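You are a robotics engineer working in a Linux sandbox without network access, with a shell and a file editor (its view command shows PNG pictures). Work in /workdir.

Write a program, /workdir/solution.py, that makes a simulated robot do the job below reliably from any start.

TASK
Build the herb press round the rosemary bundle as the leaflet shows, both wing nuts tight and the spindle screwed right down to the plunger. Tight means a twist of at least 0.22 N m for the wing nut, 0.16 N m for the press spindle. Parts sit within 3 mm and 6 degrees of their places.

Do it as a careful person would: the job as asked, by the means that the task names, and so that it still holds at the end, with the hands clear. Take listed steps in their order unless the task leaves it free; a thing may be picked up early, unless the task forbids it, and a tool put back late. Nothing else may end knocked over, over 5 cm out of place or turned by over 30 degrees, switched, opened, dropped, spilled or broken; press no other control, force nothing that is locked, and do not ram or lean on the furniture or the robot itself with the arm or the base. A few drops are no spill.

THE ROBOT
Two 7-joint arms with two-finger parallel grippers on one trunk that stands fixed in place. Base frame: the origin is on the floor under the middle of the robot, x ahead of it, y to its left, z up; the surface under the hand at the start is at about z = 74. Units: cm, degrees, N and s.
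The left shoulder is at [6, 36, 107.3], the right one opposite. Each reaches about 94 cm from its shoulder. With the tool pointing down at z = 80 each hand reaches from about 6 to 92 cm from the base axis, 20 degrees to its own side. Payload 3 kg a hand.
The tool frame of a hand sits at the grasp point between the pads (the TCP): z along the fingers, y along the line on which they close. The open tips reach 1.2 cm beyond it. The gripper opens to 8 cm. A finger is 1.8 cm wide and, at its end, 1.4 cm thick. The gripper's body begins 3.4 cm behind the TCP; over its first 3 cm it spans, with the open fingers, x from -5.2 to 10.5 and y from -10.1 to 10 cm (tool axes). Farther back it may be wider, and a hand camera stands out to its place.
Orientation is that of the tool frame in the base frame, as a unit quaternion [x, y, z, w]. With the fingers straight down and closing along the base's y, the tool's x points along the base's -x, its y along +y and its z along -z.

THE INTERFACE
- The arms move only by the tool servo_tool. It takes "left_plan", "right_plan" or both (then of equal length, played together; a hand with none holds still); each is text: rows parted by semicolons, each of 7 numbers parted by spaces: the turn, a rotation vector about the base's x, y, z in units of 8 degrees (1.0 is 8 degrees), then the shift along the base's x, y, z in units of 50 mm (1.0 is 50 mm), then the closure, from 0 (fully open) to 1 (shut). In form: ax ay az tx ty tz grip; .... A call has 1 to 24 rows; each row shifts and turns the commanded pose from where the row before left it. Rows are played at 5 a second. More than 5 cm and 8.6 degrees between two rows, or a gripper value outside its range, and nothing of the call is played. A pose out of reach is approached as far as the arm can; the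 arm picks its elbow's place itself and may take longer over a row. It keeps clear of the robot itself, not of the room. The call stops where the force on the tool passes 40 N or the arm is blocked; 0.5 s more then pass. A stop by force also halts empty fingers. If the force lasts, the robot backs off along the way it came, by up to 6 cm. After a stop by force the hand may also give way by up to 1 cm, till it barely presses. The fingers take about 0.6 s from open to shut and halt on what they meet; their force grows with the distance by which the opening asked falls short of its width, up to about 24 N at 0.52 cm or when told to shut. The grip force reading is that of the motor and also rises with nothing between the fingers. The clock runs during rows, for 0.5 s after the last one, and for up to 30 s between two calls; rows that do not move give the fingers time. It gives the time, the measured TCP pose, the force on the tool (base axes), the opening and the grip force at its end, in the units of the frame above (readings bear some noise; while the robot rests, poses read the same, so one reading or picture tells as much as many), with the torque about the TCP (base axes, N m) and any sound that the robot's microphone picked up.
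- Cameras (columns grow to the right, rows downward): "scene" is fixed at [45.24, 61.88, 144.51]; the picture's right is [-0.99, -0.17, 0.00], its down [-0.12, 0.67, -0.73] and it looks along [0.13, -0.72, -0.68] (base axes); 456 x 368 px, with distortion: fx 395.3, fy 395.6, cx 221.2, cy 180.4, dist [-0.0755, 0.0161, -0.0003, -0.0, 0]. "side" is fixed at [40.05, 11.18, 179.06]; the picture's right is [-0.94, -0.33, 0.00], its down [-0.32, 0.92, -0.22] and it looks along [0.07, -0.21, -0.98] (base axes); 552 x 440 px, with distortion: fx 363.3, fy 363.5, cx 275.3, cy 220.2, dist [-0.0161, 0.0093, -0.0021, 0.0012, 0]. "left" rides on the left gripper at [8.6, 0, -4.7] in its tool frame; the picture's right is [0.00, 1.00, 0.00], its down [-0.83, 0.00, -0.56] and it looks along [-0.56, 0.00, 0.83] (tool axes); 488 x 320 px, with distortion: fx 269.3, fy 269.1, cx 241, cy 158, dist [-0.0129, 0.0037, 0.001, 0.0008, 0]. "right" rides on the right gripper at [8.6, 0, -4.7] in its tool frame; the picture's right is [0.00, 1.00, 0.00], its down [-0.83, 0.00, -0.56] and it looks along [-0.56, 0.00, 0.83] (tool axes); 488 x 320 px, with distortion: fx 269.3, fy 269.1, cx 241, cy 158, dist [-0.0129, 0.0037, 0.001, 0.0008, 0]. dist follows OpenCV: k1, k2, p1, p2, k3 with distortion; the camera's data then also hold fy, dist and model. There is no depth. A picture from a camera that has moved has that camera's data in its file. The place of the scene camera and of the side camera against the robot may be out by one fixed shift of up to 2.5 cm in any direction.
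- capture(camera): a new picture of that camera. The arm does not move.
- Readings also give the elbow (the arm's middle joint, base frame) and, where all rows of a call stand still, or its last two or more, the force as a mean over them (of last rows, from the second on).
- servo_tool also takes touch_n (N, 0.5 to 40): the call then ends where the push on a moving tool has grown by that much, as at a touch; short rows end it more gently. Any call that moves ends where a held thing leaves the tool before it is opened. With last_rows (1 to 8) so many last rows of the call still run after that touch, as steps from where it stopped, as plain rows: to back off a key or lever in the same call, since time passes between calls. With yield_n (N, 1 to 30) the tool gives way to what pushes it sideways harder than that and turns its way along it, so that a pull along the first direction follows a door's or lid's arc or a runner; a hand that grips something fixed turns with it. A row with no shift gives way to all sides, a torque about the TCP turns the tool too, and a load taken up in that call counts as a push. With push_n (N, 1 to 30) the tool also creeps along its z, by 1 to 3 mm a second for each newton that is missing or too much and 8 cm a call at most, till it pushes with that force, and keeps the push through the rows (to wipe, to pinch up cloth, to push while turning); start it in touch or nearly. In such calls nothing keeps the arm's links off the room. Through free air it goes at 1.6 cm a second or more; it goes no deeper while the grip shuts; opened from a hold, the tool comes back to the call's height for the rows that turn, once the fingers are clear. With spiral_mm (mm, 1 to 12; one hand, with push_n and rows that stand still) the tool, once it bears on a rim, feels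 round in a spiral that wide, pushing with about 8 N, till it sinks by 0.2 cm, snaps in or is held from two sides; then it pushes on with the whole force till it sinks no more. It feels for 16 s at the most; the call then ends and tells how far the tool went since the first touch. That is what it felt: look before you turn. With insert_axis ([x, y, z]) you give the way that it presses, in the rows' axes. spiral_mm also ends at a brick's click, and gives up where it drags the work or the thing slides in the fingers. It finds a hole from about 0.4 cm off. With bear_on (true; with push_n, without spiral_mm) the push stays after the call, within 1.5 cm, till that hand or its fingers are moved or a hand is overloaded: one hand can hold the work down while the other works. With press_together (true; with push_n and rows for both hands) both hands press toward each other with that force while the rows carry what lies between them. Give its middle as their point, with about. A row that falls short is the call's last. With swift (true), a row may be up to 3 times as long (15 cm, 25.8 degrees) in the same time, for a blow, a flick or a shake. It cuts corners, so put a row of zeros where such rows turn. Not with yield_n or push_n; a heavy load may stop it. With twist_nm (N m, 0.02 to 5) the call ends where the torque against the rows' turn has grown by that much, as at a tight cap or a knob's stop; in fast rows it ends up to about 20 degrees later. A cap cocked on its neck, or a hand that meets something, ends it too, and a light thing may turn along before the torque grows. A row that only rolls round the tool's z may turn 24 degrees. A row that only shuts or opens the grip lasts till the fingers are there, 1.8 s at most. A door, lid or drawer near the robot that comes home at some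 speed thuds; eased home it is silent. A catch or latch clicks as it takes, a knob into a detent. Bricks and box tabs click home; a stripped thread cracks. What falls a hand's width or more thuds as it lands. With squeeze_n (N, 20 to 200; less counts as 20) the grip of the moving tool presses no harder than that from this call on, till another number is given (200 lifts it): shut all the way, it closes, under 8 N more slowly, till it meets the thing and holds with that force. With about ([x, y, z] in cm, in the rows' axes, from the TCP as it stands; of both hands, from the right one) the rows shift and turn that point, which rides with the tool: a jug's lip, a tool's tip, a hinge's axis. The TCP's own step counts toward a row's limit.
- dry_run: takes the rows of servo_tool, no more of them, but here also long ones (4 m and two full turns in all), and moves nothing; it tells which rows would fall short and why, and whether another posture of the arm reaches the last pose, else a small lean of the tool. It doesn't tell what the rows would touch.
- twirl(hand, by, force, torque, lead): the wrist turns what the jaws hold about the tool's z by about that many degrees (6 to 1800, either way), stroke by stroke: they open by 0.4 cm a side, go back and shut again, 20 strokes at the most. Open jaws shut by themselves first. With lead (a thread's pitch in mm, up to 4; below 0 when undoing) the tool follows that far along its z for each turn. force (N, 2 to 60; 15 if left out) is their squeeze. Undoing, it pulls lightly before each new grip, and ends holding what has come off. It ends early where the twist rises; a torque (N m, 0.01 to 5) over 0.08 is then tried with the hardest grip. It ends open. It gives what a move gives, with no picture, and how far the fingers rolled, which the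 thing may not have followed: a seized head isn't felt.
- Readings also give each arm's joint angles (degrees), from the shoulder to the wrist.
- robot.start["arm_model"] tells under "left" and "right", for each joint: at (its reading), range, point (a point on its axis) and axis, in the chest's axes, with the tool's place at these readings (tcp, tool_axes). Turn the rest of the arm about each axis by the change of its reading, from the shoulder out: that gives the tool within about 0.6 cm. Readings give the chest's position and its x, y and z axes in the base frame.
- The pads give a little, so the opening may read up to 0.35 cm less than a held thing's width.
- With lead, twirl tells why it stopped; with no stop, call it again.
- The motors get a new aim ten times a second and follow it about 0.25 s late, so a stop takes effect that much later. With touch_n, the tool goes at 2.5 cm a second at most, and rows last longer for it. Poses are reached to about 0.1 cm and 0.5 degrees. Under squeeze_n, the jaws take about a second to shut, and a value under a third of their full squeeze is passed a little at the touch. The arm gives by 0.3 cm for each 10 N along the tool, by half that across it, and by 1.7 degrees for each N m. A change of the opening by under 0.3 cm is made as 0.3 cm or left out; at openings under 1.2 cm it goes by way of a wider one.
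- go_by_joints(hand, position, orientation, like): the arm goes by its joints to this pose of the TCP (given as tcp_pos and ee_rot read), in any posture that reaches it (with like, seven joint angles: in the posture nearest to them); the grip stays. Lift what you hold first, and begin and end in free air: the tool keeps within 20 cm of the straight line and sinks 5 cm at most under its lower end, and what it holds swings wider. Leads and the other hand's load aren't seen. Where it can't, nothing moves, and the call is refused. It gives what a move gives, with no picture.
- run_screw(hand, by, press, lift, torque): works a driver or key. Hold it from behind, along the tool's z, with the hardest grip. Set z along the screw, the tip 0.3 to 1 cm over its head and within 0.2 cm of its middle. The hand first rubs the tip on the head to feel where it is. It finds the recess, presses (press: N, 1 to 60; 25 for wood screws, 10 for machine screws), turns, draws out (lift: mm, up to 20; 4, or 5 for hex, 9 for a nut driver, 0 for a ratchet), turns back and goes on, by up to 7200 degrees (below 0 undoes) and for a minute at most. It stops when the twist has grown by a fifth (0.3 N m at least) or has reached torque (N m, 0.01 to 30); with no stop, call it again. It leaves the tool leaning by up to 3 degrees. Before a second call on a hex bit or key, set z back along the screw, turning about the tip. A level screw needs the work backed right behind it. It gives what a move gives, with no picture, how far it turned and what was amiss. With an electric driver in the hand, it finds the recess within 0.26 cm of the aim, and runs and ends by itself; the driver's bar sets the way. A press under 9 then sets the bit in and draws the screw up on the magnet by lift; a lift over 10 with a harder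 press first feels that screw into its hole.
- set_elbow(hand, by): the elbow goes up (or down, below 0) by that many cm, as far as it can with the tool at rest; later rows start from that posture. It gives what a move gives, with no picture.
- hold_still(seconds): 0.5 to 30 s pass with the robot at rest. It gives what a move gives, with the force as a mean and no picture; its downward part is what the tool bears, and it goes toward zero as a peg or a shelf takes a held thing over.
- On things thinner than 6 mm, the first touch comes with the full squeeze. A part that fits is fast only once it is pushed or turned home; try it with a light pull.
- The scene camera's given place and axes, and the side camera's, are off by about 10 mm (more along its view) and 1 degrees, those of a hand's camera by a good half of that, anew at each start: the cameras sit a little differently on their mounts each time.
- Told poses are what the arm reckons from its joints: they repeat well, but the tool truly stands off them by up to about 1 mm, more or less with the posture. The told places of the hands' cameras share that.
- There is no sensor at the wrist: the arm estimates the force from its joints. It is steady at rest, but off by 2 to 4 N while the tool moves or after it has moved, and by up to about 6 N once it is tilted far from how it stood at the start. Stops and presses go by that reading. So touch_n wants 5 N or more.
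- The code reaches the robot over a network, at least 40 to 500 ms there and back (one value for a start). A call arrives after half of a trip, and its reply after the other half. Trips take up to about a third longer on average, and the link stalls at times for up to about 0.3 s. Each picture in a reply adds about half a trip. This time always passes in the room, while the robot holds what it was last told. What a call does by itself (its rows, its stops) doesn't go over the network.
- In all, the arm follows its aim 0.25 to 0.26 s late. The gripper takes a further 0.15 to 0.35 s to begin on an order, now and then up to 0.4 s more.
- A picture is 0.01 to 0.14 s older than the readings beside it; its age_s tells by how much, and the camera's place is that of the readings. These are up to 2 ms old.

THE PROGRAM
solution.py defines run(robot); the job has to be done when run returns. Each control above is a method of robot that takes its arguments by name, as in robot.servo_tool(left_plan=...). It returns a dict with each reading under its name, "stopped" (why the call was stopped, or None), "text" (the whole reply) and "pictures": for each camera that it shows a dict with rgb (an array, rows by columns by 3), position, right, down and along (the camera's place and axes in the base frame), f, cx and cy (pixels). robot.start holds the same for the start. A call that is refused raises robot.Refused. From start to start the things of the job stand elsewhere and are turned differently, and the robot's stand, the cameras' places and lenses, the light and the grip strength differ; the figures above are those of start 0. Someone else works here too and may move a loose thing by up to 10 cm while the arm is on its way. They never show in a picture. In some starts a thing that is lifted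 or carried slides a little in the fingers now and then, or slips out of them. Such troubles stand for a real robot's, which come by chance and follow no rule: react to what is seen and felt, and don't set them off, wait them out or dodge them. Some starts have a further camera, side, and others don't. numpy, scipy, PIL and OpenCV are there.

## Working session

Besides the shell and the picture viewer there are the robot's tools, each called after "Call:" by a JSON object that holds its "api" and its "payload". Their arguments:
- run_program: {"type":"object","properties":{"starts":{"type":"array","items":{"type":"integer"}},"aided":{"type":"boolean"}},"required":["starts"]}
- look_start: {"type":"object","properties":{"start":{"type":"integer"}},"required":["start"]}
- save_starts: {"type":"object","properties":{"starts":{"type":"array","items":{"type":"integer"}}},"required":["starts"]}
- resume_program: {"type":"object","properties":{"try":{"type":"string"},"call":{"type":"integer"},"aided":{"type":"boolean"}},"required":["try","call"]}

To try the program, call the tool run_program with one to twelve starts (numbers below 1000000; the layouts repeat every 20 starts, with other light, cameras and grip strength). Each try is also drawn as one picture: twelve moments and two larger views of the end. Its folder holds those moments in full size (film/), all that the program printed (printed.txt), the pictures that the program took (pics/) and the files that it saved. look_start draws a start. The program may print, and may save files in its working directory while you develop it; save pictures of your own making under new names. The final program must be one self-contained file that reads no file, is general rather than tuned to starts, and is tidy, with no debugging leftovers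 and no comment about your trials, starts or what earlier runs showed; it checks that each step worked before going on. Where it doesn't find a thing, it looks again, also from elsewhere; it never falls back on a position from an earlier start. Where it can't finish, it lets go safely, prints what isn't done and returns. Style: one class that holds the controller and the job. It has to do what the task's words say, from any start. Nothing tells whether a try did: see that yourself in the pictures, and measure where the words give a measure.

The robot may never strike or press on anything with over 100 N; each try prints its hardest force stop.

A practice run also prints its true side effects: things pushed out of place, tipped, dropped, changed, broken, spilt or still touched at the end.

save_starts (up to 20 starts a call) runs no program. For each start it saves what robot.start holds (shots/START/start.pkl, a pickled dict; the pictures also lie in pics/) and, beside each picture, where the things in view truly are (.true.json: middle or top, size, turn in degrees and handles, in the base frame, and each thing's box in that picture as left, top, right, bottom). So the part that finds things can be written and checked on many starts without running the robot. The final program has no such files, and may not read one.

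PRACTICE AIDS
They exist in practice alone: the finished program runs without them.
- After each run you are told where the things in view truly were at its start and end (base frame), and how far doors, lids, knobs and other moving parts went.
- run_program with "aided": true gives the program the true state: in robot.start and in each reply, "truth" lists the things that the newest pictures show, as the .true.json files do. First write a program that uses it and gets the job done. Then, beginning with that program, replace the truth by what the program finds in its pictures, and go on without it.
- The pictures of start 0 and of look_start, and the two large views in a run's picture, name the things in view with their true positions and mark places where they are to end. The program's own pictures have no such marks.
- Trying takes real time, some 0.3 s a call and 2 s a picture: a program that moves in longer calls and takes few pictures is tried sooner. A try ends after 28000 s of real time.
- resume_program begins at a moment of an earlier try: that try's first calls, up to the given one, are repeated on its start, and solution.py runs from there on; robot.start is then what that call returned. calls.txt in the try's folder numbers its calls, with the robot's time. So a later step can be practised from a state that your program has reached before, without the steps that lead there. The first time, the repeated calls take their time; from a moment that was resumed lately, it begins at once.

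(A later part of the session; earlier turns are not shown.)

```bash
        yield "spindle", "spindle", place(part("crossbar"), (0, 0, 1.6), entry=0.2, thread=SPINDLE_THREAD)

    def build(self):
        self.first_look()
        self.bring_base_near()
        for name, kind, target in self.steps():
            loose = [part for part in self.parts if part.kind == kind and not part.mate]
            self.install(max(loose, key=lambda part: part.score), target)
            self.done.append(name)

    def finish(self):
        """Lets go of any load and takes both hands away."""
        if self.holding():
            try:
                self.set_down()
            except RuntimeError:
                hand = self.load.hand
                self.lower(hand, TABLE + 1.3, TABLE + 1.3)
                self.set_jaws(hand, self.load.grip.opening)
                self.load = None
                self.back_off(hand)
        for hand in HANDS:
            self.travel(hand, PARKED[hand])


def run(robot):
    press = HerbPress(robot)
    try:
        press.build()
        print("The press is built, with both wing nuts and the spindle tight.")
    except (RuntimeError, robot.Refused) as trouble:
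        print(f"Not done: {trouble}. In place so far: {', '.join(press.done) or 'nothing'}.")
    press.finish()
E
cat > dev/log.py <<'E'


import pickle, time, traceback, functools
LOG = Record(f=None, depth=0, views=[], truth={}, t0=time.time(), tag='')
TRUE = {'base':'press base','pan':'drip pan','disc':'drain disc','tube':'sieve tube','bundle':'rosemary bundle','plunger':'red plunger','crossbar':'wooden crossbar','sleeve':'black sleeve','nut':'wing nut','spindle':'press spindle'}
def P(*a):
    LOG.f.write('  '*LOG.depth+' '.join(str(x) for x in a)+'\n'); LOG.f.flush()
def r2(v,n=2): return '['+' '.join(f'{x:.{n}f}' for x in np.ravel(v))+']'
def err(part):
    l=LOG.truth.get(TRUE.get(part.kind),[])
    s=f'{part.kind} {r2(centre(part))} tilt {angle_between(part.pose[:3,2],Z):.1f} sc {part.score:.2f}'
    if not l: return s
    t=min(l,key=lambda t:np.linalg.norm(centre(part)-t['centre']))
    return s+f" ERR {r2(centre(part)-t['centre'])} ttilt {t['tilt']} yaw {bearing(part.pose[:,0]):.0f}/{t['yaw']:.0f}"
def tl(h,T):
    l,y=swing_twist(T); return f'{h[0]} {r2(T[:3,3],1)} lean {np.linalg.norm(l):.0f} roll {wrist_roll(h,T)[0]:.0f} str {stretch(h,T):.0f}'
def brief(x):
    if isinstance(x,Record):
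        if hasattr(x,'kind'): return err(x)
        if hasattr(x,'grip') and hasattr(x,'tool'): return f'way({tl(x.hand,x.tool)} glean {x.grip.lean} at {r2(x.grip.tool[:3,3],1)} cost {x.cost:.1f})'
        if hasattr(x,'mate'): return f'on {x.mate.kind} {r2(x.offset[:3,3],1)}'
        if hasattr(x,'image'): return f'view{x.no}'
        return '.'
    if isinstance(x,np.ndarray): return r2(x[:3,3]) if x.shape==(4,4) else r2(x)
    if isinstance(x,list): return f'list{len(x)}'
    if isinstance(x,(float,np.floating)): return f'{x:.2f}'
    if isinstance(x,tuple): return ''
    return str(x)
def wrap_method(name,enter=True):
    f=getattr(HerbPress,name)
    @functools.wraps(f)
    def g(self,*a,**k):
        if enter: P(f'> {name}',*[brief(x) for x in a],f't={self.now["time_s"]} n={LOG.n}')
        LOG.depth+=1
        try: r=f(self,*a,**k)
        finally: LOG.depth-=1
        extra=''
        if name in('confirm','find','let_go','screw_down') and hasattr(a[0],'kind'): extra=err(a[0])
        if name=='measure_load': extra=err(self.load.part)+f' held {r2(self.load.held[:3,3])} ax {r2(self.load.held[:3,2])} x {r2(self.load.held[:3,0])} {LOG.rates[-1:]+[max(LOG.rates)]}'
        if name=='confirm': extra+=f' rate {LOG.rates[-1]}'
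        if name=='follow_press': extra=err(self.part('base'))+f' fit {LOG.fit:.2f}'
        if name=='first_look': extra=''.join('\n    '+err(p) for p in self.parts)
        if name in('confirm','measure_load'): LOG.rates=[]
        P(f'< {name}' if enter else f'- {name} '+' '.join(brief(x) for x in a[:2]),'=',brief(r),extra)
        return r
    setattr(HerbPress,name,g)
for n in 'first_look find look_closer look_round survey grasp put insert let_go set_down install screw_down bring_base_near'.split(): wrap_method(n)
for n in 'confirm follow_press measure_load plan lower stroke wanted_shift'.split(): wrap_method(n,False)
LOG.rates=[]; LOG.n=0; LOG.fit=0
_rate,_fit,_call,_snap,_reach=rate,fit_pose,HerbPress.call,HerbPress.snap,HerbPress.in_reach
def rate(*a,**k):
    r=_rate(*a,**k); LOG.rates.append(round(float(r),2)); return r
def fit_pose(*a,**k):
    LOG.fit=_fit(*a,**k); return LOG.fit
def note(r):
    if r.get('truth'):
        T={}
        for t in r['truth']: T.setdefault(t['name'],[]).append(t)
        LOG.truth.update(T)
def call(self,control,**k):
    r=_call(self,control,**k); LOG.n+=1; note(r)
    if control=='servo_tool':
        h='left' if 'left_plan' in k else 'right'; n=self.now
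        extra=[l for l in n['text'].split('\n') if l and not re.match(r'(time_s|left_|right_|chest|truth|\w+ joints allow|\w+ hand: (played|all))',l)]
        opts={a:b for a,b in k.items() if 'plan' not in a}; rows=k[h+'_plan'].count(';')+1
        if opts or r['stopped'] or rows==1 or any('heard' in l or 'reach' in l for l in extra):
            P(f". {LOG.n} {h[0]}{rows} {opts or ''} p={n[h+'_tcp_pos']} F={n[h+'_ft_force']} M={n[h+'_moment'][2]} w={n[h+'_gripper_width']} g={n[h+'_finger_force']} q7={n[h+'_joint angles'][6]}",'STOP' if r['stopped'] else '',' | '.join(extra).replace("the commanded pose now lies on the row's line, as far along as the tool got",'')[:330])
    return r
def snap(self,hand):
    v=_snap(self,hand); v.no=len(LOG.views)
    LOG.views.append(dict(pic={k:(cv2.imencode('.png',x)[1] if k=='rgb' else x) for k,x in self.now['pictures'][hand].items()},hand=hand,width=self.width(hand),truth=self.now.get('truth'),n=LOG.n,t=self.now['time_s'],
        parts=[(p.kind,p.pose.copy(),p.mate is not None) for p in self.parts],held=self.load and (self.load.part.kind,self.load.held.copy())))
    return v
def in_reach(self,hand,*tools):
    r=_reach(self,hand,*tools); LOG.n+=1
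    if not r: P('  unreachable',tl(hand,tools[-1]))
    return r
HerbPress.call,HerbPress.snap,HerbPress.in_reach=call,snap,in_reach
_init=HerbPress.__init__
def init(self,robot): _init(self,robot); LOG.press=self
HerbPress.__init__=init
_run=run
def run(robot):
    LOG.f=open('out.txt','w'); note(robot.start)
    try: _run(robot)
    except Exception: P(traceback.format_exc()); print('CRASH',traceback.format_exc()[-300:])
    finally:
        s=LOG.press; P('end',s.now['time_s'],'real',round(time.time()-LOG.t0),s.done)
        print('t',s.now['time_s'],'real',round(time.time()-LOG.t0))
        pickle.dump(dict(views=LOG.views,bias=s.bias,mounts=s.mounts,white=s.white,leaflet=s.leaflet,parts=[(p.kind,p.pose,p.mate is not None) for p in s.parts]),open('log.pkl','wb'))
E
python build.py 'src/*.py' dev/log.py && wc solution.py; cat runs/013_start2/calls.txt | head -12; tail -5 runs/013_start2/out.txt | cut -c1-400
```

```text
 1532  9770 81262 solution.py
1 1.1 s servo_tool
2 3.1 s servo_tool
3 4.4 s servo_tool
4 7.6 s servo_tool
5 9.0 s servo_tool
6 11.4 s servo_tool
7 12.7 s hold_still
8 12.9 s capture
9 14.8 s servo_tool
10 17.2 s servo_tool
11 18.9 s servo_tool
12 21.1 s servo_tool
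[[[59.1, 6.9, 91.3], 0, -63.0], [[59.2, 6.9, 81.5], 0, -162.0]] 03:21:04
twirl t=597.4 p=[59.12, 6.83, 93.81] F=[0.7, -1.5, 0.0] M=[0.32, 0.05, -0.22] w=6.85 g=0.1 q7=-58.0  fingers rolled: 720.0 | strokes: 6
[[[59.1, 6.9, 90.3], 0, -63.0], [[59.2, 6.9, 81.5], 0, -162.0]] 03:23:39
twirl t=637.3 p=[59.12, 6.81, 93.42] F=[0.6, 0.7, 0.4] M=[-0.13, 0.02, -0.06] w=6.94 g=0.0 q7=-60.4 STOP fingers rolled: 344.0 | strokes: 5 | stopped: the twist at the wrist rose to the torque asked for
[[[59.1, 6.9, 89.8], 0, -61.0], [[59.2, 6.9, 81.5], 0, -162.0]] 03:25:35
```

```bash
cd /workdir && wc -l src/*.py dev/*.py && cat src/10_head.py src/20_shapes.py src/25_parts.py
```

```text
    93 src/10_head.py
   107 src/20_shapes.py
    43 src/25_parts.py
   256 src/30_vision.py
   176 src/35_search.py
   143 src/38_plan.py
   624 src/40_press.py
    52 dev/base0.py
    22 dev/collect1.py
    45 dev/collect2.py
    59 dev/collect3.py
    37 dev/exp1.py
    13 dev/exp2.py
    15 dev/exp3.py
    27 dev/exp4.py
    30 dev/exp5.py
    31 dev/exp6.py
    90 dev/log.py
     6 dev/quiet.py
    78 dev/vis0.py
  1947 total
"""Builds the herb press round the rosemary bundle, in the order of its leaflet.

Lengths are in cm and angles in degrees. Poses are 4 x 4 matrices in the robot's base frame,
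unless a name says that they are relative to the tool or to the press.
"""
import re
from itertools import combinations
from types import SimpleNamespace as Record

import cv2
import numpy as np
from scipy.optimize import least_squares
from scipy.spatial.transform import Rotation

HANDS = ("left", "right")
X, Y, Z = np.eye(3)


def changed(record, **changes):
    return Record(**{**vars(record), **changes})


def unit(v):
    v = np.asarray(v, float)
    return v / np.maximum(np.linalg.norm(v, axis=-1, keepdims=True), 1e-9)


def pose(at=(0, 0, 0), turn=(0, 0, 0)):
    """The pose at a point, turned by a rotation vector or a rotation matrix."""
    turn = np.asarray(turn, float)
    out = np.eye(4)
    out[:3, :3] = turn if turn.ndim == 2 else cv2.Rodrigues(np.radians(turn))[0]
    out[:3, 3] = at
    return out


def frame(at, z, x):
    """The pose at a point with the given z axis and its x axis as near to x as can be."""
    z = unit(z)
    x = unit(x - z * np.dot(x, z))
    return pose(at, np.column_stack([x, np.cross(z, x), z]))


def inverse(a):
    return pose(-a[:3, :3].T @ a[:3, 3], a[:3, :3].T)


def apply(a, points):
    return np.asarray(points, float) @ a[:3, :3].T + a[:3, 3]


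def shifted(a, by):
    return pose(a[:3, 3] + by, a[:3, :3])


def turned(a, turn, about):
    """The pose turned about a point by a rotation vector."""
    return pose(about, turn) @ pose(-np.asarray(about, float)) @ a


def turn_between(a, b):
    return Rotation.from_matrix(b[:3, :3] @ a[:3, :3].T).as_rotvec(degrees=True)


def heading(angle):
    angle = np.radians(angle)
    return np.stack([np.cos(angle), np.sin(angle), np.zeros_like(angle)], axis=-1)


def bearing(v):
    return np.degrees(np.arctan2(v[1], v[0]))


def angle_between(u, v):
    return np.degrees(np.arccos(np.clip(np.dot(unit(u), unit(v)), -1, 1)))


def wrap(angle, period=360.0):
    return (angle + period / 2) % period - period / 2


def hand_down(at, yaw=0.0):
    """The tool pointing down; at yaw 0 its camera is on the robot's side."""
    return frame(at, -Z, -heading(yaw))


def swing_twist(tool):
    """Splits a tool's orientation into its lean from straight down and its yaw."""
    z = tool[:3, 2]
    lean = unit(np.cross(-Z, z)) * angle_between(-Z, z)
    return lean, bearing(-(pose(turn=-lean) @ tool)[:3, 0])


def loop_samples(corners, gap):
    """Evenly spread points along a closed polygon, with the direction of the polygon at each."""
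    sides = np.roll(corners, -1, axis=0) - corners
    lengths = np.linalg.norm(sides, axis=1)
    ends = np.cumsum(lengths)
    count = max(int(ends[-1] / gap), 10)
    along = (np.arange(count) + 0.5) * ends[-1] / count
    k = np.searchsorted(ends, along)
    return corners[k] + sides[k] * (1 - (ends[k] - along) / lengths[k])[:, None], unit(sides[k])


def circle(radius, count=96, start=0.0):
    return radius * heading(start + np.arange(count) * 360.0 / count)[:, :2]


def rounded_box(half_x, half_y, radius):
    signs = np.repeat([[1, 1], [-1, 1], [-1, -1], [1, -1]], 6, axis=0)
    return circle(radius, 24, 7.5) + signs * [half_x - radius, half_y - radius]


def solid(colour, section, z0, z1, bore=0.0, place=None, gap=0.3):
    """A prism along z over a convex outline, or a cylinder where the section is a radius; it may be bored."""
    place = np.eye(4) if place is None else place
    radius = section if np.isscalar(section) else 0.0
    outline = circle(radius) if radius else np.array(section, float)
    normals = unit((np.roll(outline, -1, axis=0) - outline) @ [[0, -1], [1, 0]])
    loops = [outline] + ([circle(bore)] if bore else [])
    edges = [loop_samples(np.column_stack([loop, np.full(len(loop), z)]), gap) for loop in loops for z in (z0, z1)]
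    rim = loop_samples(np.column_stack([outline, np.zeros(len(outline))]), 2 * gap)[0]
    levels = np.linspace(z0, z1, 2 * int((z1 - z0) / gap / 2 + 1) + 1)[1::2]
    inner = rim.mean(axis=0) + bore * unit(rim)
    shares = np.linspace(0, 1, 2 * int(np.linalg.norm(rim - inner, axis=1).min() / gap / 2 + 1) + 1)[1::2]
    skin = [rim + Z * z for z in levels] + [inner + (rim - inner) * s + Z * z for s in shares for z in (z0, z1)]
    return Record(colour=colour, place=place, back=inverse(place), radius=radius, bore=bore, z0=z0, z1=z1, gap=gap,
                  outline=outline, normals=normals, offsets=(normals * outline).sum(axis=1), skin=apply(place, np.vstack(skin)),
                  points=apply(place, np.vstack([e[0] for e in edges])),
                  tangents=np.vstack([e[1] for e in edges]) @ place[:3, :3].T)


def block(x0, x1, y0, y1, z0, z1):
    return solid("any", [(x0, y0), (x1, y0), (x1, y1), (x0, y1)], z0, z1, gap=1.0)


def cylinder_span(start, way, radius):
    a = np.maximum((way[:, :2] ** 2).sum(axis=1), 1e-12)
    b = (start[:, :2] * way[:, :2]).sum(axis=1)
    root = np.sqrt(np.maximum(b * b - a * ((start[:, :2] ** 2).sum(axis=1) - radius ** 2), 0))
    return (-b - root) / a, (-b + root) / a


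def hidden(solids, points, eye, grow=-0.03):
    """Tells which points lie behind or inside the solids, seen from the eye."""
    out = np.zeros(len(points), bool)
    for s in solids:
        start = apply(s.back, points)
        way = apply(s.back, eye) - start
        way[np.abs(way) < 1e-9] = 1e-9
        low, high = (s.z0 - grow - start[:, 2]) / way[:, 2], (s.z1 + grow - start[:, 2]) / way[:, 2]
        enter, leave = np.maximum(np.minimum(low, high), 0), np.minimum(np.maximum(low, high), 1)
        if s.radius:
            near, far = cylinder_span(start, way, s.radius + grow)
        else:
            rate = way[:, :2] @ s.normals.T + 1e-12
            cross = (s.offsets + grow - start[:, :2] @ s.normals.T) / rate
            near, far = np.where(rate < 0, cross, -1).max(axis=1), np.where(rate > 0, cross, 2).min(axis=1)
        enter, leave = np.maximum(enter, near), np.minimum(leave, far)
        inside = leave - enter
        if s.bore:
            near, far = cylinder_span(start, way, max(s.bore - grow, 0))
            inside -= np.maximum(np.minimum(leave, far) - np.maximum(enter, near), 0)
        out |= inside > 1e-4
    return out


def contour(solids, eye):
    """The edges and outlines of solids that the eye can see: points and their tangents."""
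    points, tangents = [s.points for s in solids], [s.tangents for s in solids]
    for s in solids:
        if s.z1 - s.z0 > 2.5 * s.gap:
            levels = np.arange(s.z0 + s.gap / 2, s.z1, s.gap)
            facing = s.normals @ apply(s.back, eye)[:2] > s.offsets
            for foot in s.outline[facing != np.roll(facing, 1)]:
                points.append(apply(s.place, [*foot, 0] + np.outer(levels, Z)))
                tangents.append(np.tile(s.place[:3, 2], (len(levels), 1)))
    points, tangents = np.vstack(points), np.vstack(tangents)
    seen = ~hidden(solids, points, eye)
    return points[seen], tangents[seen]


def project(view, points):
    """Pixels and depths of points of the base frame."""
    local = (points - view.eye[:3, 3]) @ view.eye[:3, :3]
    depth = local[..., 2]
    x, y = (np.clip(local[..., k] / np.maximum(depth, 1e-3), -1.6, 1.6) for k in (0, 1))
    k1, k2, p1, p2, k3 = view.dist
    r2 = x * x + y * y
    gain = 1 + r2 * (k1 + r2 * (k2 + r2 * k3))
    u = x * gain + 2 * p1 * x * y + p2 * (r2 + 2 * x * x)
    v = y * gain + 2 * p2 * x * y + p1 * (r2 + 2 * y * y)
    return np.stack([u, v], axis=-1) * view.focal + view.centre, depth


def sample(image, pixels):
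    """The image's values at an array of pixels, which has two leading dimensions."""
    return cv2.remap(image, pixels.astype(np.float32), None, cv2.INTER_LINEAR, borderMode=cv2.BORDER_REPLICATE)


def wing(turn):
    outline = [(0.7, 0.12), (1.41, 0.39), (2.0, 1.4), (1.76, 2.18), (1.13, 2.1), (0.7, 1.05)]
    return solid("glinting", outline, -0.18, 0.18, place=pose(turn=Z * turn) @ pose(turn=X * 90), gap=0.15)


def pair(colour, radius, z0, z1, gap):
    return [solid(colour, radius, z0, z1, place=pose(X * x), gap=gap) for x in (-ROD_SPREAD, ROD_SPREAD)]


TABLE = 74.0
BOARD = 0.8
ROD_SPREAD = 7.8
SHAPES = {
    "base": [solid("teal", rounded_box(10, 6.4, 1.5), 0, 1.5, gap=0.5), solid("teal", 5.85, 1.5, 2.1, 5.2, gap=0.5),
             *pair("steel", 0.38, 1.5, 14.9, 0.4)],
    "pan": [solid("steel", 5.1, 0, 3.2, 4.8, gap=0.4), solid("steel", 4.8, 0, 0.4, gap=0.6), solid("steel", 0.4, 0.4, 1.4)],
    "disc": [solid("white", 3.0, 0, 2.1, 2.55), solid("white", 2.55, 0, 1.2, 0.43)],
    "tube": [solid("steel", 2.5, 0, 6, 2.2)],
    "bundle": [solid("green", 2.05, 0, 4.5), solid("green", 1.57, 4.5, 5)],
    "plunger": [solid("red", 2.15, 0, 0.8), solid("red", 0.9, 0.8, 3.4)],
    "sleeve": [solid("black", 0.95, 0, 11, 0.45)],
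    "crossbar": [solid("brown", rounded_box(9.5, 1.6, 0.55), 0, 1.4, 0.6), solid("brass", 1.3, 1.4, 1.8, 0.72, gap=0.2),
                 *pair("black", 0.43, 1.35, 1.4, 0.2)],
    "nut": [solid("glinting", 0.82, 0, 1.2, 0.38, gap=0.15), wing(0), wing(180)],
    "spindle": [solid("glinting", 0.46, 0, 6.65, gap=0.2), solid("black", circle(2.3, 6, 30), 6.65, 8.2, gap=0.2)],
    "left board": [solid("wood", rounded_box(13.5, 15.5, 0.05), 0, 0.8, gap=1.0)],
    "right board": [solid("wood", rounded_box(13.5, 15.5, 0.05), 0, 0.8, gap=1.0),
                    solid("wood", rounded_box(1.8, 1.8, 0.05), 0.8, 4.3, 0.6, pose([8, 3, 0]), gap=0.8),
                    *[solid("wood", 0.35, 0.8, 3.0, place=pose([x, 7, 0]), gap=1.0) for x in (-9, -2)]],
}
COLOURS = {
    "teal": [(-0.39, -0.05, -0.7), (0.17, 0.17, 0.7)],
    "wood": [(0.2, 0.34, -0.4), (0.08, 0.13, 0.45)],
    "green": [(0.06, 0.33, -0.56), (0.07, 0.14, 0.5)],
    "red": [(0.9, 0.16, -0.9), (0.33, 0.3, 0.7)],
    "brown": [(0.3, 0.3, -1.15), (0.12, 0.2, 0.35)],
    "brass": [(0.23, 0.68, -0.74), (0.12, 0.18, 0.55)],
    "black": [(0.04, 0.05, -1.45), (0.14, 0.2, 0.5)],
    "steel": [(0.02, 0.04, -0.35), (0.1, 0.16, 0.8)],
    "white": [(0.0, 0.03, -0.1), (0.08, 0.13, 0.55)],
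}
```

```bash
cd /workdir && cat src/30_vision.py src/35_search.py
```

```text
CAMERA = frame([8.6, 0, -4.7], [-0.5625, 0, 0.8268], Y)


def finger_boxes(width):
    """The two fingers at an opening, as low and high corners of boxes in the tool's frame."""
    links = [(0.9, 0, 1.42, -0.7, 1.2), (1.0, 0.2, 2.0, -2.0, -0.7), (1.1, 0.3, 2.65, -3.4, -2.0)]
    return np.sort([[(-half, side * (width / 2 + inner), z0), (half, side * (width / 2 + outer), z1)]
                    for half, inner, outer, z0, z1 in links for side in (-1, 1)], axis=1)


def pad_edges():
    """The tip and side edges of the open pads, in the tool's frame: points and tangents."""
    tips = [(0.9, side * y, 0.984) for side in (-1, 1) for y in np.linspace(4.2, 4.75, 6)]
    sides = [(0.9, side * 4.947, z) for side in (-1, 1) for z in np.linspace(-0.4, 0.8, 7)]
    return np.array(tips + sides), np.array([Y] * len(tips) + [Z] * len(sides))


def make_view(picture, hand, width):
    """A hand camera's picture, with the pose of the tool that took it."""
    axes = np.column_stack([picture["right"], picture["down"], picture["along"]])
    told = pose(picture["position"], Rotation.from_matrix(axes).as_matrix())
    image = cv2.GaussianBlur(picture["rgb"].astype(np.float32), (0, 0), 0.7)
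    return Record(hand=hand, tool=told @ inverse(CAMERA), eye=told, width=width, image=image,
                  fingers=[block(*box.T.ravel()) for box in finger_boxes(width)], rgb=picture["rgb"],
                  focal=np.array([picture["f"], picture.get("fy", picture["f"])]),
                  centre=np.array([picture["cx"], picture["cy"]]), dist=np.array(picture.get("dist", np.zeros(5)), float))


def rays(view, pixels):
    """The directions of pixels in the camera's frame."""
    matrix = np.array([[view.focal[0], 0, view.centre[0]], [0, view.focal[1], view.centre[1]], [0, 0, 1]])
    flat = cv2.undistortPoints(np.asarray(pixels, float)[:, None], matrix, view.dist)[:, 0]
    return unit(np.column_stack([flat, np.ones(len(flat))]))


def features(view):
    """Rays and descriptors of the distinct spots in a picture, without those on the fingers."""
    grey = cv2.normalize(view.image.mean(axis=2), None, 0, 255, cv2.NORM_MINMAX).astype(np.uint8)
    spots, codes = cv2.SIFT_create(700, contrastThreshold=0.015, enable_precise_upscale=True).detectAndCompute(grey, None)
    if len(spots) < 2:
        return Record(rays=np.zeros((0, 3)), codes=np.zeros((0, 128)), sizes=np.zeros(0))
    ways = rays(view, [spot.pt for spot in spots])
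    free = ~hidden(view.fingers, apply(CAMERA, 30 * ways), CAMERA[:3, 3], grow=1.0)
    return Record(rays=ways[free], codes=np.sqrt(codes / codes.sum(axis=1, keepdims=True))[free],
                  sizes=np.array([spot.size for spot in spots])[free])


def skew_error(a, b, baseline):
    """By how many pixels two rays from the ends of a baseline miss each other."""
    across_a, across_b = np.cross(baseline, a), np.cross(baseline, b)
    return 270 * (across_a * b).sum(axis=-1) / np.sqrt((across_a ** 2).sum(axis=-1) + (across_b ** 2).sum(axis=-1) + 1e-9)


def ray_depths(a, b, gap):
    """How far along two rays, whose starts lie a gap apart, they come nearest."""
    cosine, along_a, along_b = (a * b).sum(axis=-1), (a * gap).sum(axis=-1), (b * gap).sum(axis=-1)
    sine2 = np.maximum(1 - cosine ** 2, 1e-9)
    return (along_a - cosine * along_b) / sine2, (cosine * along_a - along_b) / sine2


def pair_features(views, found, mount, band, ratio):
    """The spots that two views share: the views' numbers, the rays and the spot's size."""
    pairs = []
    for i, j in combinations(range(len(views)), 2):
        one, other = views[i].tool @ mount, views[j].tool @ mount
        gap = other[:3, 3] - one[:3, 3]
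        if np.linalg.norm(gap) < 5 or min(len(found[i].rays), len(found[j].rays)) < 2:
            continue
        unlike = np.sqrt(np.maximum(2 - 2 * found[i].codes @ found[j].codes.T, 0))
        p, q = np.nonzero(unlike < 0.62)
        a, b = found[i].rays[p] @ one[:3, :3].T, found[j].rays[q] @ other[:3, :3].T
        possible = (np.abs(skew_error(a, b, unit(gap))) < band) & (np.min(ray_depths(a, b, gap), axis=0) > 10)
        table = np.full(unlike.shape, 0.62)
        table[p[possible], q[possible]] = unlike[p[possible], q[possible]]
        best, second = np.partition(table, 1, axis=1)[:, :2].T
        partner = table.argmin(axis=1)
        for k in np.nonzero((best < ratio * second) & (table.argmin(axis=0)[partner] == np.arange(len(best))))[0]:
            pairs.append((i, j, found[i].rays[k], found[j].rays[partner[k]], max(found[i].sizes[k], found[j].sizes[partner[k]])))
    return [np.array(column) for column in zip(*pairs)]


def calibrate(views):
    """Finds how a camera sits on its hand, and the points in space that its views share."""
    found = [features(view) for view in views]
    tools = np.array([view.tool for view in views])
    change = np.zeros(6)

    def lines(trial):
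        eyes = tools @ CAMERA @ pose(trial[:3], trial[3:])
        return (np.einsum("nij,nj->ni", eyes[first, :3, :3], a), np.einsum("nij,nj->ni", eyes[second, :3, :3], b),
                eyes[first, :3, 3], eyes[second, :3, 3] - eyes[first, :3, 3])

    def misses(trial):
        u, v, _, gap = lines(trial)
        return np.concatenate([skew_error(u, v, unit(gap)) / np.sqrt(1 + (sizes / 5) ** 2), 0.5 * trial])

    for band, ratio, scales in ((14, 0.72, (3, 1)), (2.5, 0.85, (1, 0.4))):
        pairs = pair_features(views, found, CAMERA @ pose(change[:3], change[3:]), band, ratio)
        if not pairs:
            return CAMERA, np.zeros((0, 3))
        first, second, a, b, sizes = pairs
        for scale in scales:
            change = least_squares(misses, change, loss="cauchy", f_scale=scale, max_nfev=20).x
    u, v, start, gap = lines(change)
    sharp = (np.abs(misses(change)[:-6]) < 0.7) & ((u * v).sum(axis=1) < 0.985)
    return CAMERA @ pose(change[:3], change[3:]), (start + u * ray_depths(u, v, gap)[0][:, None])[sharp]


def make_part(kind, at, solids=None):
    """A part at a pose. Its views are those that show it there; its mate is the part that it is mounted on."""
    solids = solids or SHAPES[kind]
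    points = np.vstack([s.points for s in solids])
    middle = (points.min(axis=0) + points.max(axis=0)) / 2
    return Record(kind=kind, solids=solids, pose=at, middle=middle, radius=np.linalg.norm(points - middle, axis=1).max(),
                  cloud=np.vstack([points] + [s.skin for s in solids]), score=0.0, views=[], mate=None,
                  boxes=np.array([[s.points.min(axis=0), s.points.max(axis=0)] for s in solids]))


def joined(parts):
    """Several parts as one, in the frame of the first."""
    solids = []
    for part in parts:
        at = inverse(parts[0].pose) @ part.pose
        solids += [changed(s, place=at @ s.place, back=inverse(at @ s.place), skin=apply(at, s.skin), points=apply(at, s.points),
                           tangents=s.tangents @ at[:3, :3].T) for s in part.solids]
    return make_part(parts[0].kind, parts[0].pose, solids)


def centre(part):
    return apply(part.pose, part.middle)


def in_sight(view, points, others=()):
    """Tells which points of the base frame the picture shows, with the fingers and other parts in the way."""
    eye = view.eye[:3, 3]
    pixels, depth = project(view, points)
    seen = (depth > 3) & (pixels > 3).all(axis=1) & (pixels < np.array(view.image.shape[1::-1]) - 4).all(axis=1)
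    if not seen.any():
        return seen
    back = inverse(view.tool)
    seen[seen] = ~hidden(view.fingers, apply(back, points[seen]), apply(back, eye), grow=0.15)
    for other in others:
        gap, way = centre(other) - eye, points - eye
        share = np.clip(way @ gap / (way ** 2).sum(axis=1), 0, 1)
        near = seen & (np.linalg.norm(way * share[:, None] - gap, axis=1) < other.radius)
        if near.any():
            back = inverse(other.pose)
            seen[near] = ~hidden(other.solids, apply(back, points[near]), apply(back, eye), grow=-0.03)
    return seen


def visible_edges(view, part, others):
    """The part's edge points that a view shows, and their tangents, in the part's frame."""
    points, tangents = contour(part.solids, apply(inverse(part.pose), view.eye[:3, 3]))
    world = apply(part.pose, points)
    broadside = np.abs((unit(world - view.eye[:3, 3]) * (tangents @ part.pose[:3, :3].T)).sum(axis=1)) < 0.92
    seen = broadside & in_sight(view, world, [other for other in others if other is not part])
    return points[seen], tangents[seen]


def match_edges(view, at, points, tangents, reach):
    """Looks across each edge point of a part at a pose for the picture's edge within some pixels, more from near by."""
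    world = apply(at, points)
    pixels, depth = project(view, world)
    zoom = np.clip(24 / depth.mean(), 1, 2.2)
    reach = reach * zoom
    along = unit(project(view, world + 0.02 * tangents @ at[:3, :3].T)[0] - pixels)
    across = along @ [[0, 1], [-1, 0]]
    steps = np.arange(-int(4 * reach) - 4, int(4 * reach) + 5) / 2
    line = pixels[:, None] + across[:, None] * steps[:, None]
    before, middle, after = (sample(view.image, line + along[:, None] * k) for k in (-1.2, 0, 1.2))
    profile = (before + middle + after) / 3
    slope = np.linalg.norm(profile[:, 2:] - profile[:, :-2], axis=2)
    drift = np.linalg.norm(after - before, axis=2)[:, 2:-2] / 2.4
    strength = np.maximum(slope[:, 1:-1] - drift, 0) / (profile[:, 2:-2].mean(axis=2) + 25)
    peaks = (slope[:, 1:-1] >= slope[:, :-2]) & (slope[:, 1:-1] > slope[:, 2:])
    merit = peaks * np.sqrt(strength) * np.exp(-0.5 * (steps[2:-2] / reach) ** 2)
    row, k = np.arange(len(points)), merit.argmax(axis=1)
    low, top, high = slope[row, k], slope[row, k + 1], slope[row, k + 2]
    offset = steps[k + 2] + 0.25 * np.clip((low - high) / np.minimum(low - 2 * top + high, -1e-9), -2, 2)
    weight = peaks[row, k] * strength[row, k] ** 2 / (strength[row, k] ** 2 + 0.04 ** 2)
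    pull = np.stack([((project(view, world + 0.01 * axis)[0] - pixels) * across).sum(axis=1) / 0.01 for axis in np.eye(3)], axis=1)
    return Record(world=world, pixels=pixels, offset=offset, pull=pull, weight=weight,
                  trust=weight / (1 + (offset / (0.6 * reach)) ** 2) / (0.7 * reach) ** 2,
                  met=weight * np.exp(-0.5 * (offset / (0.9 * zoom)) ** 2))


def levers(match, axes):
    """How a shift and a turn in the given axes move each matched point across its edge."""
    pull = match.pull @ axes[:3, :3]
    return np.hstack([pull, np.radians(np.cross(apply(inverse(axes), match.world), pull))])


def fit_pose(part, views, slack, others=(), axes=None, reaches=(4, 3, 2, 1.5, 1, 1)):
    """Moves a part onto its edges in the views, held by a slack in each of six ways; returns the share of edges met."""
    axes = pose(centre(part)) if axes is None else axes
    stiffness, moved, matches = 1 / np.square(slack), np.zeros(6), []
    for count, reach in enumerate(reaches):
        if count % 3 == 0:
            edges = [(view, *visible_edges(view, part, others)) for view in views]
        matches = [match_edges(view, part.pose, points, tangents, reach) for view, points, tangents in edges if len(points)]
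        system, force = np.diag(stiffness), -stiffness * moved
        for match in matches:
            rows = levers(match, axes)
            system += rows.T @ (rows * match.trust[:, None])
            force += rows.T @ (match.trust * match.offset)
        step = np.linalg.solve(system, force)
        moved += step
        part.pose = axes @ pose(step[:3], step[3:]) @ inverse(axes) @ part.pose
    met = np.concatenate([np.zeros(0)] + [match.met for match in matches])
    return met.sum() / max(len(met), 25)


def fit_mounts(parts, views, mounts, reaches=(2.5, 2, 1.5, 1.5, 1, 1, 1)):
    """Adjusts the cameras' mounts together with the parts' poses until all views agree."""
    size = 6 * (len(parts) + len(HANDS))
    stiffness = 1 / np.square(np.concatenate([[1, 1, 1, 10, 10, 10]] * len(parts) + [[0.3] * 6] * len(HANDS)))
    edges = [(view, k, *visible_edges(view, part, parts)) for view in views for k, part in enumerate(parts)]
    for reach in reaches:
        system, force = np.diag(stiffness), np.zeros(size)
        for view, k, points, tangents in edges:
            if len(points):
                match = match_edges(view, parts[k].pose, points, tangents, reach)
                rows = np.hstack([levers(match, pose(centre(parts[k]))), -levers(match, view.eye)])
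                cells = np.concatenate([6 * k + np.arange(6), 6 * (len(parts) + HANDS.index(view.hand)) + np.arange(6)])
                system[np.ix_(cells, cells)] += rows.T @ (rows * match.trust[:, None])
                force[cells] += rows.T @ (match.trust * match.offset)
        for view in views:
            if view.width > 7.9:
                match = match_edges(view, view.tool, *pad_edges(), reach)
                rows, weights = -levers(match, view.eye), 4 * match.trust
                cells = 6 * (len(parts) + HANDS.index(view.hand)) + np.arange(6)
                system[np.ix_(cells, cells)] += rows.T @ (rows * weights[:, None])
                force[cells] += rows.T @ (weights * match.offset)
        steps = np.linalg.solve(system, force).reshape(-1, 6)
        for part, step in zip(parts, steps):
            part.pose = shifted(turned(part.pose, step[3:], centre(part)), step[:3])
        for hand, step in zip(HANDS, steps[len(parts):]):
            mounts[hand] = mounts[hand] @ pose(step[:3], step[3:])
        for view in views:
            view.eye = view.tool @ mounts[view.hand]


def table_white(views):
    """The colour in which a camera shows the bare table."""
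    grid = np.array([(x, y, TABLE) for x in np.arange(45, 92, 2.0) for y in np.arange(-56, 57, 2.0)])
    colours = np.vstack([sample(view.image, project(view, grid[None])[0])[0][in_sight(view, grid)] for view in views])
    return np.median(colours[colours[:, 2] >= np.percentile(colours[:, 2], 65)], axis=0)


def tints(colours, white):
    """Redness, yellowness and brightness against the table's white, all as logarithms."""
    red, green, blue = np.moveaxis(np.log(np.maximum(colours, 0) / white + 0.06), -1, 0)
    return np.stack([red - green, green - blue, (red + green + blue) / 3], axis=-1)




def describe(view, white):
    """Adds to a view its maps: of the edges' directions and of the likeness to each colour."""
    height, width = view.image.shape[:2]
    grid = np.mgrid[:width:4, :height:4].T
    ways = apply(CAMERA, 30 * rays(view, grid.reshape(-1, 2)))
    free = ~hidden(view.fingers, ways, CAMERA[:3, 3], grow=0.3).reshape(grid.shape[:2])
    free = np.pad(np.kron(free, np.ones((4, 4)))[2:height - 2, 2:width - 2], 2).astype(np.float32)
    dx, dy = (cv2.Sobel(view.image, -1, *order, scale=0.125) / (view.image + 25) for order in ((1, 0), (0, 1)))
    xx, yy, xy = (dx * dx).sum(axis=2), (dy * dy).sum(axis=2), (dx * dy).sum(axis=2)
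    field = np.dstack([xx - yy, 2 * xy, xx + yy]) * (free / (xx + yy + 0.04 ** 2))[..., None]
    view.fields = [np.dstack([cv2.GaussianBlur(field[..., :2], (0, 0), blur), np.ones_like(free)]) * free[..., None] for blur in (2.5, 7)]
    shades, wide = tints(view.image, white), cv2.GaussianBlur(field, (0, 0), 4)
    view.likeness = {name: (free * np.exp(-0.5 * (((shades - mean) / spread) ** 2).sum(axis=2))).astype(np.float32)
                     for name, (mean, spread) in COLOURS.items()}
    busy = np.minimum((wide[..., 2] - np.hypot(wide[..., 0], wide[..., 1])) / 0.15, 1)
    view.likeness["glinting"] = busy * (0.3 * free + 0.7 * view.likeness["steel"])


def without(view, parts):
    """A copy of a view in whose maps the known parts are blanked out, but for the flat ones that others may lie on."""
    free = np.ones(view.image.shape[:2], np.float32)
    for part in parts:
        for s in part.solids[2 if part.kind == "base" else 1 if part.kind in FLOORS else 0:]:
            pixels, depth = project(view, apply(part.pose, s.points))
            if depth.min() > 3:
                cv2.fillConvexPoly(free, cv2.convexHull(pixels.round().astype(np.int32)), 0)
    free = cv2.erode(free, np.ones((5, 5)))
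    return changed(view, fields=[field * free[..., None] for field in view.fields],
                   likeness={name: likeness * free for name, likeness in view.likeness.items()})


def thinned(count, most):
    return np.unique((np.arange(most) * 0.618034 % 1 * count).astype(int))[:count]


def look_scores(part, turn, spots, views, coarse=False):
    """How well the part, so turned and with its middle at each of the spots, meets the pictures' edges and colours."""
    edges, colours = np.zeros((2, len(spots), 2))
    skins = [(s.colour, s.skin[thinned(len(s.skin), 1 + 30 // len(part.solids))]) for s in part.solids]
    tiles = np.unique(np.floor((spots[:, :2] - spots[:, :2].min(axis=0)) / 14) @ [100, 1], return_inverse=True)[1]
    for tile in range(tiles.max() + 1):
        chosen = np.nonzero(tiles == tile)[0]
        middle = spots[chosen].mean(axis=0)
        at, shifts = pose(middle - turn @ part.middle, turn), (spots[chosen] - middle)[:, None]
        for view in views:
            pixel, depth = project(view, middle)
            margin = view.focal[0] * (part.radius + np.abs(shifts).max()) / max(depth, 1)
            if not 3 < depth < 62 or (np.abs(pixel - view.centre) > view.centre + margin).any():
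                continue
            points, tangents = contour(part.solids, apply(inverse(at), view.eye[:3, 3]))
            some = thinned(len(points), 64)
            world = apply(at, points[some])
            du, dv = unit(project(view, world + 0.02 * tangents[some] @ turn.T)[0] - project(view, world)[0]).T
            field = sample(view.fields[1 if coarse or depth < 22 else 0], project(view, world + shifts)[0])
            met = field[..., 0] * (dv * dv - du * du) - field[..., 1] * 2 * du * dv
            edges[chosen] += np.column_stack([met.mean(axis=1), field[..., 2].mean(axis=1)])
            for colour, skin in skins:
                pixels = project(view, apply(at, skin) + shifts)[0]
                share = [sample(view.likeness[colour], pixels), sample(view.fields[0], pixels)[..., 2]]
                colours[chosen] += np.mean(share, axis=2).T / len(skins)
    least = min(1.8, 0.6 * len(views))
    return edges[:, 0] / np.maximum(edges[:, 1], least), colours[:, 0] / np.maximum(colours[:, 1], least)


def ground(places, floors):
    """The height of the table, or of a flat thing on it, at each place."""
    height = np.full(places.shape[:-1], TABLE)
    for floor in floors:
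        plate, local = floor.solids[0], (places[..., :2] - floor.pose[:2, 3]) @ floor.pose[:2, :2]
        height[(np.abs(local) < plate.outline.max(axis=0)).all(axis=-1)] = TABLE + plate.z1
    return height


def resting(part, turn, places, floors):
    """Where the middle of a part, so turned, comes to rest at each place."""
    points = (part.cloud - part.middle) @ turn.T
    points = points[points[:, 2] < points[:, 2].min() + 1.7]
    points = np.vstack([points[thinned(len(points), 80)], points[points[:, 2].argmin()]])
    return np.column_stack([places, (ground(places[:, None] + points[:, :2], floors) - points[:, 2]).max(axis=1)])


def grid(low, high, step):
    """Points that fill a box of any dimension."""
    return np.mgrid[tuple(slice(a, b + 1e-6, step) for a, b in zip(low, high))].reshape(len(low), -1).T


def rate(part, views, slack, others, **how):
    """Fits a part to the views and gives it a score, near 1 where its edges and colours are all there."""
    share = fit_pose(part, views, slack, others, **how)
    colour = look_scores(part, part.pose[:3, :3], centre(part)[None], views)[1][0]
    part.score = share / 0.7 * min(1, colour / 0.3)
    return part.score


def best_fit(part, choices, views, others, slack=(1, 1, 0.4, 10, 10, 10), **how):
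    """A copy of the part at the best of many poses, given as pairs of an orientation and spots for its middle."""
    options = []
    for turn, spots in choices:
        edges, colours = look_scores(part, turn, spots, views)
        merit = edges * (colours + 0.2)
        options.append((merit.max(), pose(spots[merit.argmax()] - turn @ part.middle, turn)))
    trials = [changed(part, pose=at) for _, at in sorted(options, key=lambda option: -option[0])[:4]]
    return max(trials, key=lambda trial: rate(trial, views, slack, others, **how))


def search(kind, views, area, others, tries=8):
    """The likeliest poses of a kind of part that rests within an area, as parts with a score, the best first."""
    part, stances, found = make_part(kind, np.eye(4)), STANCES[kind], []
    floors = [other for other in others if other.kind in FLOORS and kind not in FLOORS]
    blanked = [without(view, others) for view in views]
    large = part.radius > 8
    places = grid(*area, 1.5 if large else 0.8)
    rough = np.zeros(len(places))
    for turn in stances.rough:
        edges, colours = look_scores(part, turn, resting(part, turn, places, floors), blanked, large)
        rough = np.maximum(rough, (np.maximum(edges, 0) + stances.lenience) * colours)
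    while len(found) < tries and rough.max() > 0 and not (found and found[-1].score > SURE):
        place = places[rough.argmax()]
        rough[np.linalg.norm(places - place, axis=1) < 2.5] = 0
        near = grid(place - 2.4, place + 2.4, 0.6) if part.radius > 4 else grid(place - 1.2, place + 1.2, 0.4)
        nearest = np.argsort([np.linalg.norm(view.eye[:3, 3] - [*place, TABLE]) for view in views])
        seeing = [k for k in nearest if in_sight(views[k], np.array([[*place, TABLE + 2]]))[0]][:6]
        choices = [(turn, resting(part, turn, near, floors)) for turn in stances.all]
        found.append(best_fit(part, choices, [blanked[k] for k in seeing], others))
        found[-1].views = [views[k] for k in seeing]
    return sorted(found, key=lambda trial: -trial.score)


def find_leaflet(cloud, behind):
    """Points on the face of the leaflet, which stands behind some x and leans back, from the points seen in space."""
    cloud = cloud[(cloud[:, 2] > TABLE + 2) & (cloud[:, 0] > behind)]
    votes = [(0, 0.0, behind + 8, [-60, 60])]
    for yaw in range(-30, 31):
        depth = cloud @ heading(yaw) - (cloud[:, 2] - TABLE) * LEAFLET.slope
        close = np.abs(depth - depth[:, None]) < 0.5
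        if len(cloud) and close.sum(axis=1).max() > 8:
            k = close.sum(axis=1).argmax()
            low, high = np.percentile(cloud[close[k]] @ heading(yaw + 90), [4, 96])
            votes.append((close[k].sum(), yaw, depth[k], [min(low, high - LEAFLET.width), max(high, low + LEAFLET.width)]))
    _, yaw, depth, (low, high) = max(votes)
    across, up = grid((low, 0), (high, LEAFLET.height), 1.3).T
    return apply(pose(TABLE * Z, Z * yaw), np.column_stack([depth - 0.7 + up * LEAFLET.slope, across, up]))


def spun(step, span=360, tilts=(0,), rolls=(0,)):
    """Orientations: rolled about the part's own axis, tilted about its x axis and then turned about the upright."""
    return [(pose(turn=Z * yaw) @ pose(turn=X * tilt) @ pose(turn=Z * roll))[:3, :3]
            for yaw in np.arange(0, span, step) for tilt in tilts for roll in rolls]


def round_stances(*fallen, span=360):
    upright = [np.eye(3)]
    return Record(rough=upright + spun(span / 6, span, fallen), lenience=0.05,
                  all=upright + spun(45, tilts=[14]) + spun(12, span, fallen))


SURE, LIKELY = 0.8, 0.45
FLOORS = ("left board", "right board", "base")
LEAFLET = Record(width=42, height=26.5, slope=0.364)
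STANCES = {
    "left board": Record(rough=spun(8, 180), all=spun(3, 180), lenience=0.02),
    "right board": Record(rough=spun(8, 180), all=spun(3, 360), lenience=0.02),
    "base": Record(rough=spun(20, 180), all=spun(6, 180), lenience=0.1),
    "pan": round_stances(),
    "disc": round_stances(),
    "tube": round_stances(90, span=180),
    "bundle": round_stances(90, span=180),
    "plunger": round_stances(116),
    "sleeve": round_stances(90, span=180),
    "crossbar": Record(rough=spun(15, 180), all=spun(6, 180, tilts=[-90, -20, 0, 20, 90]), lenience=0.1),
    "nut": Record(rough=spun(90, tilts=[90]), lenience=0.3,
                  all=spun(20, 180) + spun(20, tilts=[90], rolls=[-54, -18, 0, 18, 54]) + spun(20, tilts=[123])),
    "spindle": Record(rough=spun(30, tilts=[75]), all=spun(12, tilts=[70, 79], rolls=[-20, 0, 20]), lenience=0.1),
}
```

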